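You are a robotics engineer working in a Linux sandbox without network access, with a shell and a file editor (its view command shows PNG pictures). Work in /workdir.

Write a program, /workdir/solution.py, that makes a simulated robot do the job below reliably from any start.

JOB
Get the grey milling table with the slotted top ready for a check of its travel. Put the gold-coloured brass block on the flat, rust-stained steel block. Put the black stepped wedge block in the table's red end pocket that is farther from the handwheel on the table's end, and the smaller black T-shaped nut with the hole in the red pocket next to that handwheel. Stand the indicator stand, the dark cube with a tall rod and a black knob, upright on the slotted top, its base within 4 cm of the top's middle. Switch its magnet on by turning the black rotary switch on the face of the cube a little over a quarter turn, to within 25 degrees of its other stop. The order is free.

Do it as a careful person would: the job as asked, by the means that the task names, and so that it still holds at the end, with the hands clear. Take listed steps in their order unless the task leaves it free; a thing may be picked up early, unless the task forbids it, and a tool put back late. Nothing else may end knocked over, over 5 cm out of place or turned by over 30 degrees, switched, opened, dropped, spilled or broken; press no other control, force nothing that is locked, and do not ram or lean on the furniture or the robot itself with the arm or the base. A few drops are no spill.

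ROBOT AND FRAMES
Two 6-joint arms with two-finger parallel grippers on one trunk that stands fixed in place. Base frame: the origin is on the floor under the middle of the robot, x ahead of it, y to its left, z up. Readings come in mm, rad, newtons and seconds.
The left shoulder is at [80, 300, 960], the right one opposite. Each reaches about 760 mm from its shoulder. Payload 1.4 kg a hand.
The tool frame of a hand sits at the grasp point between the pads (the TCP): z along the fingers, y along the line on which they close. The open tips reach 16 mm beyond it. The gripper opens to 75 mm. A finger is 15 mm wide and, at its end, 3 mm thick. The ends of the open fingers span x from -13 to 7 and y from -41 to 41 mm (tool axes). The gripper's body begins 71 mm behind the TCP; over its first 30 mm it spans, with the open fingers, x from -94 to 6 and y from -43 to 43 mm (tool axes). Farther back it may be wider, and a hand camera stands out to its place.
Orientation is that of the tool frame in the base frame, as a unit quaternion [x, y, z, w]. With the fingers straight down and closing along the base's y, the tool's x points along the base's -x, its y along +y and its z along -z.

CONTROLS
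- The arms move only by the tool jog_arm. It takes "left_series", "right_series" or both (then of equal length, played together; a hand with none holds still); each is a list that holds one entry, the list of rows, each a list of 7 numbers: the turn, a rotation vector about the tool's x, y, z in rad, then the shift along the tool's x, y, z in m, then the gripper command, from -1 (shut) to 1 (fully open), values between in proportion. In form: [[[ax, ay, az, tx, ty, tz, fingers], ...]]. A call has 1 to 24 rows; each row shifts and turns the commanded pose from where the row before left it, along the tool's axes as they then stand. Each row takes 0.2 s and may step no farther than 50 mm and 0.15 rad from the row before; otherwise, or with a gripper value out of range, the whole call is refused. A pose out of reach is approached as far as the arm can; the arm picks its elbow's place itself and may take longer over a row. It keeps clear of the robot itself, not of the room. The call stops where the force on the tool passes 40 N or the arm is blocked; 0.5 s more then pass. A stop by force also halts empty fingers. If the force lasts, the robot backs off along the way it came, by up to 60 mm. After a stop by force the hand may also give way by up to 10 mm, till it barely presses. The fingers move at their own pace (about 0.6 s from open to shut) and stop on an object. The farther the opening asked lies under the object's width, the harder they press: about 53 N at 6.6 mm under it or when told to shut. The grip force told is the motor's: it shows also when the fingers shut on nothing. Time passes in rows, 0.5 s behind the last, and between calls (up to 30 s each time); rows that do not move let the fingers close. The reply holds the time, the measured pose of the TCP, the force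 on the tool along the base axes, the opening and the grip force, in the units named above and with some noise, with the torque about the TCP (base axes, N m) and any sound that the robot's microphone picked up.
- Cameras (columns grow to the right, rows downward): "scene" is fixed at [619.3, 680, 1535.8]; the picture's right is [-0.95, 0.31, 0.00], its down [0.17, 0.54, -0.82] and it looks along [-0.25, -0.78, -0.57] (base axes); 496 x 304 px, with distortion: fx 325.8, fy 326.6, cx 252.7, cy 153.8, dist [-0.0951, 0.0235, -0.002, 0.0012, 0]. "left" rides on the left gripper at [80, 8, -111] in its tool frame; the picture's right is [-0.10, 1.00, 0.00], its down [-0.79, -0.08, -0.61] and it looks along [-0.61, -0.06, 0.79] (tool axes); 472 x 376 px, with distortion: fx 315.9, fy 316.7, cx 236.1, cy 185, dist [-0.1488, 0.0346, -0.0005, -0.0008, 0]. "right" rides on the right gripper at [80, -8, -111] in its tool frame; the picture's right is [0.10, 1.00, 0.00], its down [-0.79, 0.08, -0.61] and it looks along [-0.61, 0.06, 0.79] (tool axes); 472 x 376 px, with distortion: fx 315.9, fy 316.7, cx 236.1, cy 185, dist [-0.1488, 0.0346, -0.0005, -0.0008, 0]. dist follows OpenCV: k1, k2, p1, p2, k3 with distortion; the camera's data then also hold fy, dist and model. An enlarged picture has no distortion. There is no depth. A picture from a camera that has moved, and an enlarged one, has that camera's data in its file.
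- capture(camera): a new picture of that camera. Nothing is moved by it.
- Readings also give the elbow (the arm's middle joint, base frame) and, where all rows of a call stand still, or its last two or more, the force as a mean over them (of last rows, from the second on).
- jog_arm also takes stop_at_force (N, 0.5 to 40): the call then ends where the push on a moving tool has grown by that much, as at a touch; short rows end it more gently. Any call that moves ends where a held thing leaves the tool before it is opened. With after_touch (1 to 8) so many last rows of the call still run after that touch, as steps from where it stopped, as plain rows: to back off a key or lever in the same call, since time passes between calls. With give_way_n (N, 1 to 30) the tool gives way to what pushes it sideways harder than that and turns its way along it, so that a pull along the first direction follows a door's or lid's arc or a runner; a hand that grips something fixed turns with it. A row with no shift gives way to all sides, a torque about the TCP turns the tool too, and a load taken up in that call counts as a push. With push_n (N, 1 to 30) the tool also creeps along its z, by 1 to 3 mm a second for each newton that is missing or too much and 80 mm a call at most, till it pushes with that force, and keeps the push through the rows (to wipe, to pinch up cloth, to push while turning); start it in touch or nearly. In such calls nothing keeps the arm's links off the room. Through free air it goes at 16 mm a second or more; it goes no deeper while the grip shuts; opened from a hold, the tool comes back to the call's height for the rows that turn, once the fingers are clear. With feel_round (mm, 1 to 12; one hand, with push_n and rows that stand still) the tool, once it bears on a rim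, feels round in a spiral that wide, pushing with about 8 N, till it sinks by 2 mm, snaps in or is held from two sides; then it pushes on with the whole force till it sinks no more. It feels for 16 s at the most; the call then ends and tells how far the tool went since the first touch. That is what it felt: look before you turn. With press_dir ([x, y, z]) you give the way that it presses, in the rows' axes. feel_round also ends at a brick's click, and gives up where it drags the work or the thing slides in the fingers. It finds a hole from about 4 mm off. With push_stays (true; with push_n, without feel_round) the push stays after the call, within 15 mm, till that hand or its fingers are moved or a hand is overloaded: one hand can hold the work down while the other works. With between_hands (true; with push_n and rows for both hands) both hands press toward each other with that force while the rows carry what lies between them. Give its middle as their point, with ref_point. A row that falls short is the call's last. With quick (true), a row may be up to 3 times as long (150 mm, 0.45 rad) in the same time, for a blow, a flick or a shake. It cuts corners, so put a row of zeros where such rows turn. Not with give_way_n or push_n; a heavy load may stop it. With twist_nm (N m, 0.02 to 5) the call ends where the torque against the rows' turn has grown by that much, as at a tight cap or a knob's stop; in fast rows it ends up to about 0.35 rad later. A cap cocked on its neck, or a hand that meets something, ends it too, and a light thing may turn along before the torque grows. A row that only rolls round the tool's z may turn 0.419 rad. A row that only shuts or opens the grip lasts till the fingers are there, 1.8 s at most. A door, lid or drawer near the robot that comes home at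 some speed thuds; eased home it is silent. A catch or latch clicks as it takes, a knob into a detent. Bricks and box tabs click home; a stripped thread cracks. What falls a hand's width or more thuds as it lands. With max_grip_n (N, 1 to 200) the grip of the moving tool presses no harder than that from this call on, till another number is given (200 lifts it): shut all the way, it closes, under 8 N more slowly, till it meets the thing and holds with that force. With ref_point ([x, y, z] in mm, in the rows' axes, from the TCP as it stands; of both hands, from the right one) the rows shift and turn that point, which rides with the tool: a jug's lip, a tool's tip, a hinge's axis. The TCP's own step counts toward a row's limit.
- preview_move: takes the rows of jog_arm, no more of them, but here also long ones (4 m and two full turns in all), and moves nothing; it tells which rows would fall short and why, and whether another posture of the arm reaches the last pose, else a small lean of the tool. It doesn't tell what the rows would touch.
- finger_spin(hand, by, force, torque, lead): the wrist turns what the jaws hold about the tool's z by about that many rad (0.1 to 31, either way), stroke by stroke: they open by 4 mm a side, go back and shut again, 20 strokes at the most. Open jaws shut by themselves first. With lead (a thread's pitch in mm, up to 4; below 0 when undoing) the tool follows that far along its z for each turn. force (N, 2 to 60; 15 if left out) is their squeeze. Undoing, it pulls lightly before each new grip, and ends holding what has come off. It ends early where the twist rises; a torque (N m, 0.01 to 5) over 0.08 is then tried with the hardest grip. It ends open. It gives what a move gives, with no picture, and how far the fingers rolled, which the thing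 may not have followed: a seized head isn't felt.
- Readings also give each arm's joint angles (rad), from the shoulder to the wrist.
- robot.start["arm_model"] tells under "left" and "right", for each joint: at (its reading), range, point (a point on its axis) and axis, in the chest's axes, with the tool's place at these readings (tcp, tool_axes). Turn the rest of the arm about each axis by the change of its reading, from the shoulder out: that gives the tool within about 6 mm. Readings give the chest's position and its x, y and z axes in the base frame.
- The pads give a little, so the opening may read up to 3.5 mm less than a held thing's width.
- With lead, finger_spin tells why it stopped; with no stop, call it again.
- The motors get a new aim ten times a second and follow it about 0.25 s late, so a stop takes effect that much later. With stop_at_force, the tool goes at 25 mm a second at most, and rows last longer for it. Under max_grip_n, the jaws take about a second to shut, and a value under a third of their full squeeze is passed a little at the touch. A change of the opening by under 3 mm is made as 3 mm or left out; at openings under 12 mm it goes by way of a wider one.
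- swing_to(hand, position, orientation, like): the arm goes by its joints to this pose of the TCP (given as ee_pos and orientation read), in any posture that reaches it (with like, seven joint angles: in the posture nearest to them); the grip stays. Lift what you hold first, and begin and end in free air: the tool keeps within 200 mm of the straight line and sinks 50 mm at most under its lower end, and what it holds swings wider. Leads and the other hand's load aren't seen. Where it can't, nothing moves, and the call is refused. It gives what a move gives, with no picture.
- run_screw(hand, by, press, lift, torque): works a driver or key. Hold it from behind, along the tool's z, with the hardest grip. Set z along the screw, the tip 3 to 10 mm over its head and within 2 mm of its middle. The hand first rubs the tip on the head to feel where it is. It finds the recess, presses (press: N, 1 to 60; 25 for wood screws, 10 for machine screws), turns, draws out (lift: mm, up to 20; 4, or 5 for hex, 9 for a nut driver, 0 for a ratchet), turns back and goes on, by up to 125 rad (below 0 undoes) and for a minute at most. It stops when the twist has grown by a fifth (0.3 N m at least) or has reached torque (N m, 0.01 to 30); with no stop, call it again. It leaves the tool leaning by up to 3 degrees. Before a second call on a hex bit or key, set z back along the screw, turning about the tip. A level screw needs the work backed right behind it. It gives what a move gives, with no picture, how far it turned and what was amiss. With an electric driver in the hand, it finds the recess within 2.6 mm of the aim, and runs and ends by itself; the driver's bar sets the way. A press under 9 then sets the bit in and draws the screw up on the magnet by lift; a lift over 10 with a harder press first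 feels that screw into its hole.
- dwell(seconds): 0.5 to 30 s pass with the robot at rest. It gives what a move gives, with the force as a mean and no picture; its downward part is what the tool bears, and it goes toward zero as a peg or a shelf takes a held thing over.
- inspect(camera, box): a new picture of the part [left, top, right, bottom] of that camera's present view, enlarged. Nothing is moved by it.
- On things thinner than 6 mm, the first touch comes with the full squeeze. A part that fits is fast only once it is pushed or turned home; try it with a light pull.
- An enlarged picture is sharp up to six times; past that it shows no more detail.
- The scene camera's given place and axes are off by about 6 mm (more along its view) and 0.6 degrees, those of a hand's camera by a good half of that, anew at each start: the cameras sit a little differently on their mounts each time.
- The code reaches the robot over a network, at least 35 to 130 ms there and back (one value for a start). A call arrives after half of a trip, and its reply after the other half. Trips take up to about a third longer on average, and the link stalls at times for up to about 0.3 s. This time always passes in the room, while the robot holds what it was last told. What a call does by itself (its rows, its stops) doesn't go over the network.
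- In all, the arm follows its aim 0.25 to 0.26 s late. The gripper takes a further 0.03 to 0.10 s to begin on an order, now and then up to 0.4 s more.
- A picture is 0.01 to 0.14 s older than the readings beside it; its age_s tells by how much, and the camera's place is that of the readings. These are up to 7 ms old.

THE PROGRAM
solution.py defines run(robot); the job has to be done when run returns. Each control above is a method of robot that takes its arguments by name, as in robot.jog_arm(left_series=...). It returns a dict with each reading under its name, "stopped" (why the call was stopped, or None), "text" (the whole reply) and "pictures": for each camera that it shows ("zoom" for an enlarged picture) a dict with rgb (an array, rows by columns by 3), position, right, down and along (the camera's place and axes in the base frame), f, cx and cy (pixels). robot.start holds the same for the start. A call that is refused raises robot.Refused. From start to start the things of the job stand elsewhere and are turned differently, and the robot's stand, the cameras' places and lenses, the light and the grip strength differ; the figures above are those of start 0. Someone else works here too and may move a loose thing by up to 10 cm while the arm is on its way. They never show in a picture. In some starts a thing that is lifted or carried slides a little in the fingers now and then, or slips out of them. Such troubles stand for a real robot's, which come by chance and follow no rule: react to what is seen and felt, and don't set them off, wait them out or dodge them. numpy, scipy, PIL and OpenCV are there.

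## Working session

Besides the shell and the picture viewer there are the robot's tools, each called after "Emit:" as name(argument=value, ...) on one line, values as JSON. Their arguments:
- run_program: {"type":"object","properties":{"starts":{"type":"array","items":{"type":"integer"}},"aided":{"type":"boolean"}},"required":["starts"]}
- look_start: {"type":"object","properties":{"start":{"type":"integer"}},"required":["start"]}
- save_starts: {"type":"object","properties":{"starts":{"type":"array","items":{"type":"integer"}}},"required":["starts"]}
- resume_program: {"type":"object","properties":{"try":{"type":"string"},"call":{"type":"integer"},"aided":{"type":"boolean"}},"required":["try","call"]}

Start 0 reads:
time_s: 0.0
left_ee_pos: [306.3, 299.9, 884.9]
left_orientation: [0.005, 1.0, 0.004, 0.002]
left_contact_force: [0.0, -0.5, 0.5]
left_ft_torque: [-0.02, -0.03, 0.01]
left_opening: 75.0
left_gripper_force: 0.1
left_joint angles: [0.007, 0.138, 0.0, 2.065, 0.935, 1.58, -0.003]
left_elbow: [116.1, 299.9, 1222.0]
right_ee_pos: [306.4, -299.8, 884.4]
right_orientation: [-0.001, 1.0, 0.003, 0.003]
right_contact_force: [0.0, -0.3, -0.3]
right_ft_torque: [-0.02, -0.01, -0.02]
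right_opening: 75.0
right_gripper_force: 0.1
right_joint angles: [-0.002, 0.138, 0.0, 2.066, 0.934, 1.566, -0.003]
right_elbow: [116.0, -299.9, 1222.1]
chest position: [0.0, 0.1, 959.9]
chest axes: [[1.0, 0.0, 0.0], [0.0, 1.0, 0.0], [0.0, 0.0, 1.0]]
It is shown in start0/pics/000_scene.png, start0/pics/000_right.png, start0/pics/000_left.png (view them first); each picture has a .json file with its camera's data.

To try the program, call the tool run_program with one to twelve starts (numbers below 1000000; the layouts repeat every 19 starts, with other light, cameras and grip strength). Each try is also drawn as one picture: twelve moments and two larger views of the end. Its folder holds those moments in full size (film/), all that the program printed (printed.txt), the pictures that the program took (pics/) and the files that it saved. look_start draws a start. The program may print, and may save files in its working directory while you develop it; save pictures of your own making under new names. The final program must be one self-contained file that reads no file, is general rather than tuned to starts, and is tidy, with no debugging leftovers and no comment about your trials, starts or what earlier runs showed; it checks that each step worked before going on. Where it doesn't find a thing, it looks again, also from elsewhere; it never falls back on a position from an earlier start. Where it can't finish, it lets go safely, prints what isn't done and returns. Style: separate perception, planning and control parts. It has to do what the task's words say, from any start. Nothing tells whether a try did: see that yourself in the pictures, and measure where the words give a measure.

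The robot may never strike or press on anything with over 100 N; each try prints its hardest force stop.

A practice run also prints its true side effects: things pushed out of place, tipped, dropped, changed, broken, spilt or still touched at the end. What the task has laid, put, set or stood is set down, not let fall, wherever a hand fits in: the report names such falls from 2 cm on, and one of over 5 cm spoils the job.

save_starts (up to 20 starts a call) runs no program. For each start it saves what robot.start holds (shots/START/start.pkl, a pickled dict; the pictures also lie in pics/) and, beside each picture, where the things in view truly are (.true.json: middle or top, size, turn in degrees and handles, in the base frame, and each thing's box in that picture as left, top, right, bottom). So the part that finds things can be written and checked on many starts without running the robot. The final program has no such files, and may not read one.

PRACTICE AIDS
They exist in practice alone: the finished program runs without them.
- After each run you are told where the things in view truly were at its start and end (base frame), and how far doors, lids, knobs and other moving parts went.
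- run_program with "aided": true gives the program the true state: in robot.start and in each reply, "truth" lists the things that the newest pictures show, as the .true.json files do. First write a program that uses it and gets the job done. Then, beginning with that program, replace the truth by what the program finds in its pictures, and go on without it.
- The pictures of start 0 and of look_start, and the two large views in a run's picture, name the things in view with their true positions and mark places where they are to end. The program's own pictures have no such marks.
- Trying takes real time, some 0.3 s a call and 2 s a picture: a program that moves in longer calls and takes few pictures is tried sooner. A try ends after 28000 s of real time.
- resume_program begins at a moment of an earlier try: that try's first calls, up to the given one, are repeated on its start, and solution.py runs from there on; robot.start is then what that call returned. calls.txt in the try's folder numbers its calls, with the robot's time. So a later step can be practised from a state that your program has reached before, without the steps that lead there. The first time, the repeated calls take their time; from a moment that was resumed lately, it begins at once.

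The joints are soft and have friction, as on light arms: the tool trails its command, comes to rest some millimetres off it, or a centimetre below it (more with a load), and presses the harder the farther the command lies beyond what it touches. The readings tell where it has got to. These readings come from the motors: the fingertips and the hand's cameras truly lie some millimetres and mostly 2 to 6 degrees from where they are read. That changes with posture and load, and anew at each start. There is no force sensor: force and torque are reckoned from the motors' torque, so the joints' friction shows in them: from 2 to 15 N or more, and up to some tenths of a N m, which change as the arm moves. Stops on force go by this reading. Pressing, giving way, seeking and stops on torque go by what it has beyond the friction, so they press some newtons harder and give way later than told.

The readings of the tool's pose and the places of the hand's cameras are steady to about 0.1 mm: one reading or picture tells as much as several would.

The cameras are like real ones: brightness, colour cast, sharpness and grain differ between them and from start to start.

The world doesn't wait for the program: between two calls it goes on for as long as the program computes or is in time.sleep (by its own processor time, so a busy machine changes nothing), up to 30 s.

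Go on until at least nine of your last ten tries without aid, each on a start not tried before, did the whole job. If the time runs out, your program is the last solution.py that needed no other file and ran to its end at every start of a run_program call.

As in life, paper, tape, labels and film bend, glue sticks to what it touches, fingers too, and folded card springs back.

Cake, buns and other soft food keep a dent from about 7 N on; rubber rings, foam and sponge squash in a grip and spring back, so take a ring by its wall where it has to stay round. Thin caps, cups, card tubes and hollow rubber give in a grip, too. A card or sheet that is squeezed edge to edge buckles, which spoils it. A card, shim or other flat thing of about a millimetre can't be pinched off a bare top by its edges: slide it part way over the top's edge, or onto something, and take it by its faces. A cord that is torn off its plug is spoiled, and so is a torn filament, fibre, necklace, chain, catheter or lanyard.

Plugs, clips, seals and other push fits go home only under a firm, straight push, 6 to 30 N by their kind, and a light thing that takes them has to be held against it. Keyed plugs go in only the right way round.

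```bash
cd /workdir; ls -laR . | head -50; cat start0/pics/*.json; nproc; free -g; python3 -c "import numpy, scipy, cv2, PIL; print(numpy.__version__, scipy.__version__, cv2.__version__, PIL.__version__)"; python3 --version; pip list 2>/dev/null
```

```text
.:
total 16
drwxr-xr-x  4 agent agent 4096 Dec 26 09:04 .
drwxr-xr-x 22 root  root  4096 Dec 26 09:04 ..
drwxr-xr-x  2 agent agent 4096 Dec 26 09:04 pics
drwxr-xr-x  3 agent agent 4096 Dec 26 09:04 start0

./pics:
total 8
drwxr-xr-x 2 agent agent 4096 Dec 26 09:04 .
drwxr-xr-x 4 agent agent 4096 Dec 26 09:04 ..

./start0:
total 12
drwxr-xr-x 3 agent agent 4096 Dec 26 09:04 .
drwxr-xr-x 4 agent agent 4096 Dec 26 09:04 ..
drwxr-xr-x 2 agent agent 4096 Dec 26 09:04 pics

./start0/pics:
total 664
drwxr-xr-x 2 agent agent   4096 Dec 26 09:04 .
drwxr-xr-x 3 agent agent   4096 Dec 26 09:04 ..
-rw-r--r-- 1 agent agent    275 Jan  1  1970 000_left.json
-rw-r--r-- 1 agent agent 201134 Jan  1  1970 000_left.png
-rw-r--r-- 1 agent agent    276 Jan  1  1970 000_right.json
-rw-r--r-- 1 agent agent 215991 Jan  1  1970 000_right.png
-rw-r--r-- 1 agent agent    273 Jan  1  1970 000_scene.json
-rw-r--r-- 1 agent agent 233730 Jan  1  1970 000_scene.png
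{"position": [225.4, 307.1, 995.0], "right": [0.1082, 0.9941, 0.0084], "down": [0.784, -0.0906, 0.6141], "along": [0.6112, -0.0599, -0.7892], "f": 315.9, "cx": 236.1, "cy": 185.0, "fy": 316.7, "dist": [-0.1488, 0.0346, -0.0005, -0.0008, 0], "model": "radial", "age_s": 0.084}{"position": [225.2, -308.4, 995.8], "right": [-0.0987, 0.9951, 0.0051], "down": [0.7846, 0.0747, 0.6155], "along": [0.6121, 0.0647, -0.7882], "f": 315.9, "cx": 236.1, "cy": 185.0, "fy": 316.7, "dist": [-0.1488, 0.0346, -0.0005, -0.0008, 0], "model": "radial", "age_s": 0.096}{"position": [619.3, 680.0, 1535.8], "right": [-0.9514, 0.308, 0.0], "down": [0.1743, 0.5384, -0.8245], "along": [-0.2539, -0.7844, -0.5659], "f": 325.8, "cx": 252.7, "cy": 153.8, "fy": 326.6, "dist": [-0.0951, 0.0235, -0.002, 0.0012, 0], "model": "radial", "age_s": 0.088}2
               total        used        free      shared  buff/cache   available
Mem:               3           0           3           0           0           3
Swap:              0           0           0
2.3.5 1.16.1 4.12.0 12.3.0
Python 3.13.15
```

View /workdir/start0/pics/000_scene.png

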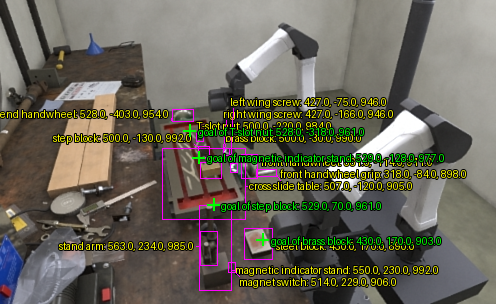

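View /workdir/start0/pics/000_right.png

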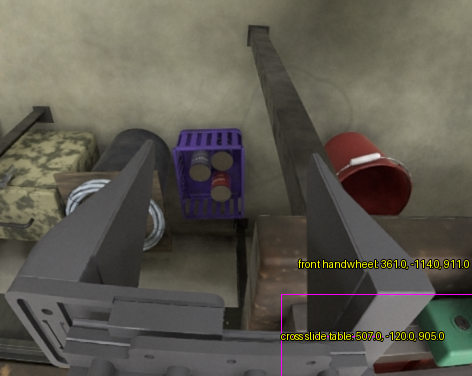

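View /workdir/start0/pics/000_left.png

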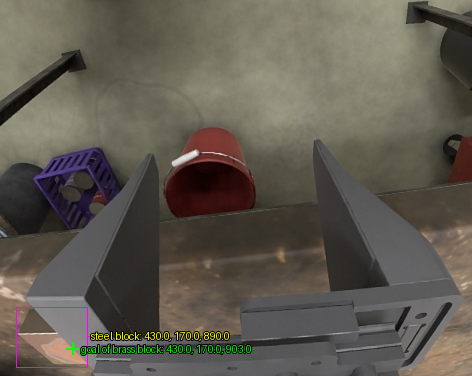

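Emit:
save_starts(starts=[0,1,2,3,4,5,6,7,8,9,10,11,12,13,14,15,16,17,18])

```text
shots/0: start.pkl, pics/000_scene.true.json, pics/000_right.true.json, pics/000_left.true.json
shots/1: start.pkl, pics/000_scene.true.json, pics/000_right.true.json, pics/000_left.true.json
shots/2: start.pkl, pics/000_scene.true.json, pics/000_right.true.json, pics/000_left.true.json
shots/3: start.pkl, pics/000_scene.true.json, pics/000_right.true.json, pics/000_left.true.json
shots/4: start.pkl, pics/000_scene.true.json, pics/000_right.true.json, pics/000_left.true.json
shots/5: start.pkl, pics/000_scene.true.json, pics/000_right.true.json, pics/000_left.true.json
shots/6: start.pkl, pics/000_scene.true.json, pics/000_right.true.json, pics/000_left.true.json
shots/7: start.pkl, pics/000_scene.true.json, pics/000_right.true.json, pics/000_left.true.json
shots/8: start.pkl, pics/000_scene.true.json, pics/000_right.true.json, pics/000_left.true.json
shots/9: start.pkl, pics/000_scene.true.json, pics/000_right.true.json, pics/000_left.true.json
shots/10: start.pkl, pics/000_scene.true.json, pics/000_right.true.json, pics/000_left.true.json
shots/11: start.pkl, pics/000_scene.true.json, pics/000_right.true.json, pics/000_left.true.json
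shots/12: start.pkl, pics/000_scene.true.json, pics/000_right.true.json, pics/000_left.true.json
shots/13: start.pkl, pics/000_scene.true.json, pics/000_right.true.json, pics/000_left.true.json
shots/14: start.pkl, pics/000_scene.true.json, pics/000_right.true.json, pics/000_left.true.json
shots/15: start.pkl, pics/000_scene.true.json, pics/000_right.true.json, pics/000_left.true.json
shots/16: start.pkl, pics/000_scene.true.json, pics/000_right.true.json, pics/000_left.true.json
shots/17: start.pkl, pics/000_scene.true.json, pics/000_right.true.json, pics/000_left.true.json
shots/18: start.pkl, pics/000_scene.true.json, pics/000_right.true.json, pics/000_left.true.json
```

```bash
cd /workdir; ls -R shots/0; cat shots/0/pics/000_scene.true.json; echo; python3 -c "
import pickle
s=pickle.load(open('shots/0/start.pkl','rb'))
for k,v in s.items():
    if k=='pictures':
        for c,p in v.items():
            print(c,{a:(b if a!='rgb' else b.shape) for a,b in p.items()})
    else: print(k,':',v)
"
```

```text
shots/0:
pics
start.pkl

shots/0/pics:
000_left.json
000_left.png
000_left.true.json
000_right.json
000_right.png
000_right.true.json
000_scene.json
000_scene.png
000_scene.true.json
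{"time_s": 0.0, "things": [{"name": "brass block", "centre": [500.0, -30.0, 990.0], "size": [25.0, 50.0, 25.0], "yaw": -90.0, "tilt": 0, "foot_top_z": [977.0, 1002.0], "box": [200, 162, 221, 178]}, {"name": "steel block", "centre": [430.0, 170.0, 890.0], "size": [70.0, 50.0, 20.0], "yaw": -90.0, "tilt": 0, "foot_top_z": [880.0, 900.0], "box": [244, 228, 272, 259]}, {"name": "step block", "centre": [500.0, -130.0, 992.0], "size": [32.0, 25.0, 30.0], "yaw": -88.0, "tilt": 0, "foot_top_z": [977.0, 1007.0], "box": [198, 146, 209, 157]}, {"name": "left red pocket", "top": [529.0, 70.0, 961.0], "size": [32.0, 140.0], "yaw": -90.0}, {"name": "T-slot nut", "centre": [500.0, -220.0, 984.0], "size": [22.0, 18.0, 14.0], "yaw": -90.0, "tilt": 0, "foot_top_z": [977.0, 991.0], "box": [196, 133, 203, 141]}, {"name": "right red pocket", "top": [528.0, -318.0, 961.0], "size": [32.0, 140.0], "yaw": -90.0}, {"name": "magnetic indicator stand", "centre": [550.0, 230.0, 992.0], "size": [48.0, 60.0, 225.0], "yaw": -90.0, "tilt": 0, "foot_top_z": [880.0, 1105.0], "box": [199, 205, 231, 290]}, {"name": "slotted table top", "top": [529.0, -128.0, 977.0], "size": [340.0, 160.0], "yaw": -90.0}, {"name": "magnet switch", "centre": [514.0, 229.0, 906.0], "handles": [[511.0, 230.0, 906.0]], "moves": "turns", "axis": [1.0, 0.0, 0.0], "pivot": [520.0, 230.0, 906.0], "now": 0.0, "shut_open": [0.0, 100.0], "box": [228, 262, 235, 272]}, {"name": "right wing screw", "centre": [427.0, -166.0, 946.0], "handles": [[422.0, -166.0, 946.0]], "moves": "turns", "axis": [1.0, 0.0, 0.0], "pivot": [443.0, -166.0, 946.0], "now": 0.0, "shut_open": [0.0, 180.0], "box": [223, 148, 229, 155]}, {"name": "front handwheel", "centre": [361.0, -114.0, 911.0], "handles": [[315.0, -84.0, 898.0]], "moves": "turns", "axis": [1.0,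 0.0, 0.0], "pivot": [388.0, -114.0, 911.0], "now": -1.4, "shut_open": [0.0, 360.0], "box": [241, 154, 257, 178]}, {"name": "front handwheel grip", "centre": [318.0, -84.0, 898.0], "moves": "turns", "axis": [-1.0, 0.0, 0.0], "pivot": [351.0, -84.0, 898.0], "now": -0.3, "shut_open": [0.0, 360.0], "box": [256, 169, 276, 176]}, {"name": "end handwheel", "centre": [528.0, -403.0, 954.0], "handles": [[546.0, -450.0, 927.0]], "moves": "turns", "axis": [0.0, 1.0, 0.0], "pivot": [528.0, -376.0, 954.0], "now": 0.4, "shut_open": [0.0, 360.0], "box": [172, 109, 193, 121]}, {"name": "left wing screw", "centre": [427.0, -75.0, 946.0], "handles": [[422.0, -75.0, 946.0]], "moves": "turns", "axis": [1.0, 0.0, 0.0], "pivot": [443.0, -75.0, 946.0], "now": 0.0, "shut_open": [0.0, 180.0], "box": [230, 163, 237, 172]}, {"name": "cross slide table", "centre": [507.0, -120.0, 905.0], "size": [268.0, 237.0, 50.0], "yaw": -90.0, "tilt": 0, "foot_top_z": [880.0, 930.0], "box": [162, 148, 245, 219]}, {"name": "stand arm", "centre": [563.0, 234.0, 985.0], "moves": "turns", "axis": [0.0, 0.0, 1.0], "pivot": [550.0, 230.0, 1012.0], "now": -0.0, "shut_open": [0.0, 360.0], "box": [200, 231, 217, 265]}]}
stopped : None
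text : time_s: 0.0
left_ee_pos: [306.3, 299.9, 884.9]
left_orientation: [0.005, 1.0, 0.004, 0.002]
left_contact_force: [0.0, -0.5, 0.5]
left_ft_torque: [-0.02, -0.03, 0.01]
left_opening: 75.0
left_gripper_force: 0.1
left_joint angles: [0.007, 0.138, 0.0, 2.065, 0.935, 1.58, -0.003]
left_elbow: [116.1, 299.9, 1222.0]
right_ee_pos: [306.4, -299.8, 884.4]
right_orientation: [-0.001, 1.0, 0.003, 0.003]
right_contact_force: [0.0, -0.3, -0.3]
right_ft_torque: [-0.02, -0.01, -0.02]
right_opening: 75.0
right_gripper_force: 0.1
right_joint angles: [-0.002, 0.138, 0.0, 2.066, 0.934, 1.566, -0.003]
right_elbow: [116.0, -299.9, 1222.1]
chest position: [0.0, 0.1, 959.9]
chest axes: [[1.0, 0.0, 0.0], [0.0, 1.0, 0.0], [0.0, 0.0, 1.0]]
time_s : 0.0
left_ee_pos : [306.3, 299.9, 884.9]
left_orientation : [0.005, 1.0, 0.004, 0.002]
left_contact_force : [0.0, -0.5, 0.5]
left_ft_torque : [-0.02, -0.03, 0.01]
left_opening : 75.0
left_gripper_force : 0.1
left_joint angles : [0.007, 0.138, 0.0, 2.065, 0.935, 1.58, -0.003]
left_elbow : [116.1, 299.9, 1222.0]
right_ee_pos : [306.4, -299.8, 884.4]
right_orientation : [-0.001, 1.0, 0.003, 0.003]
right_contact_force : [0.0, -0.3, -0.3]
right_ft_torque : [-0.02, -0.01, -0.02]
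right_opening : 75.0
right_gripper_force : 0.1
right_joint angles : [-0.002, 0.138, 0.0, 2.066, 0.934, 1.566, -0.003]
right_elbow : [116.0, -299.9, 1222.1]
chest position : [0.0, 0.1, 959.9]
chest axes : [[1.0, 0.0, 0.0], [0.0, 1.0, 0.0], [0.0, 0.0, 1.0]]
scene {'position': array([ 619.3,  680. , 1535.8]), 'right': array([-0.9514,  0.308 ,  0.    ]), 'down': array([ 0.1743,  0.5384, -0.8245]), 'along': array([-0.2539, -0.7844, -0.5659]), 'f': 325.8, 'cx': 252.7, 'cy': 153.8, 'fy': 326.6, 'dist': array([-0.0951,  0.0235, -0.002 ,  0.0012,  0.    ]), 'model': 'radial', 'age_s': 0.088, 'rgb': (304, 496, 3)}
right {'position': array([ 225.2, -308.4,  995.8]), 'right': array([-0.0987,  0.9951,  0.0051]), 'down': array([0.7846, 0.0747, 0.6155]), 'along': array([ 0.6121,  0.0647, -0.7882]), 'f': 315.9, 'cx': 236.1, 'cy': 185.0, 'fy': 316.7, 'dist': array([-0.1488,  0.0346, -0.0005, -0.0008,  0.    ]), 'model': 'radial', 'age_s': 0.096, 'rgb': (376, 472, 3)}
left {'position': array([225.4, 307.1, 995. ]), 'right': array([0.1082, 0.9941, 0.0084]), 'down': array([ 0.784 , -0.0906,  0.6141]), 'along': array([ 0.6112, -0.0599, -0.7892]), 'f': 315.9, 'cx': 236.1, 'cy': 185.0, 'fy': 316.7, 'dist': array([-0.1488,  0.0346, -0.0005, -0.0008,  0.    ]), 'model': 'radial', 'age_s': 0.084, 'rgb': (376, 472, 3)}
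arm_model : {'left': {'at': [0.00646, 0.13736, 0.0, 2.0642, 0.93637, 1.57882, -0.00349], 'range': [[-2.58309, 3.01942], [-1.53589, 2.05949], [0.0, 0.0], [0.03491, 3.05433], [-1.53589, 1.53589], [0.03491, 3.10669], [-2.05949, 2.05949]], 'point': [[60.0, 300.0, -40.9], [80.0, 299.8, 0.0], [80.0, 299.8, 0.0], [116.1, 299.6, 261.5], [349.4, 298.1, 165.5], [389.2, 297.9, 91.6], [349.8, 298.4, 56.2]], 'axis': [[0.0, 0.0, -1.0], [0.0065, 1.0, 0.0], [0.0, 0.0, 0.0], [0.0065, 1.0, 0.0], [0.0065, 1.0, 0.0], [1.0, -0.0065, 0.0038], [-0.0038, -0.0079, 1.0]], 'slides': [False, False, False, False, False, False, False], 'tcp': [306.3, 299.9, -75.0], 'tool_axes': [[-0.9999, 0.01, -0.0038], [0.01, 0.9999, 0.008], [0.0038, 0.0079, -1.0]]}, 'right': {'at': [-0.00227, 0.13771, 0.0, 2.06577, 0.93375, 1.56539, -0.00436], 'range': [[-2.58309, 3.01942], [-1.53589, 2.05949], [0.0, 0.0], [0.03491, 3.05433], [-1.53589, 1.53589], [0.03491, 3.10669], [-2.05949, 2.05949]], 'point': [[60.0, -300.0, -40.9], [80.0, -300.0, 0.0], [80.0, -300.0, 0.0], [116.2, -300.1, 261.5], [349.3, -300.6, 165.0], [389.1, -300.7, 91.2], [349.8, -300.5, 55.7]], 'axis': [[0.0, 0.0, 1.0], [0.0022, 1.0, 0.0], [0.0, 0.0, 0.0], [0.0022, 1.0, 0.0], [0.0022, 1.0, 0.0], [-1.0, 0.0022, -0.0045], [0.0045, 0.0053, -1.0]], 'slides': [False, False, False, False, False, False, False], 'tcp': [306.4, -299.8, -75.5], 'tool_axes': [[-1.0, -0.0021, -0.0045], [-0.0021, 1.0, 0.0053], [0.0045, 0.0053, -1.0]]}}
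```

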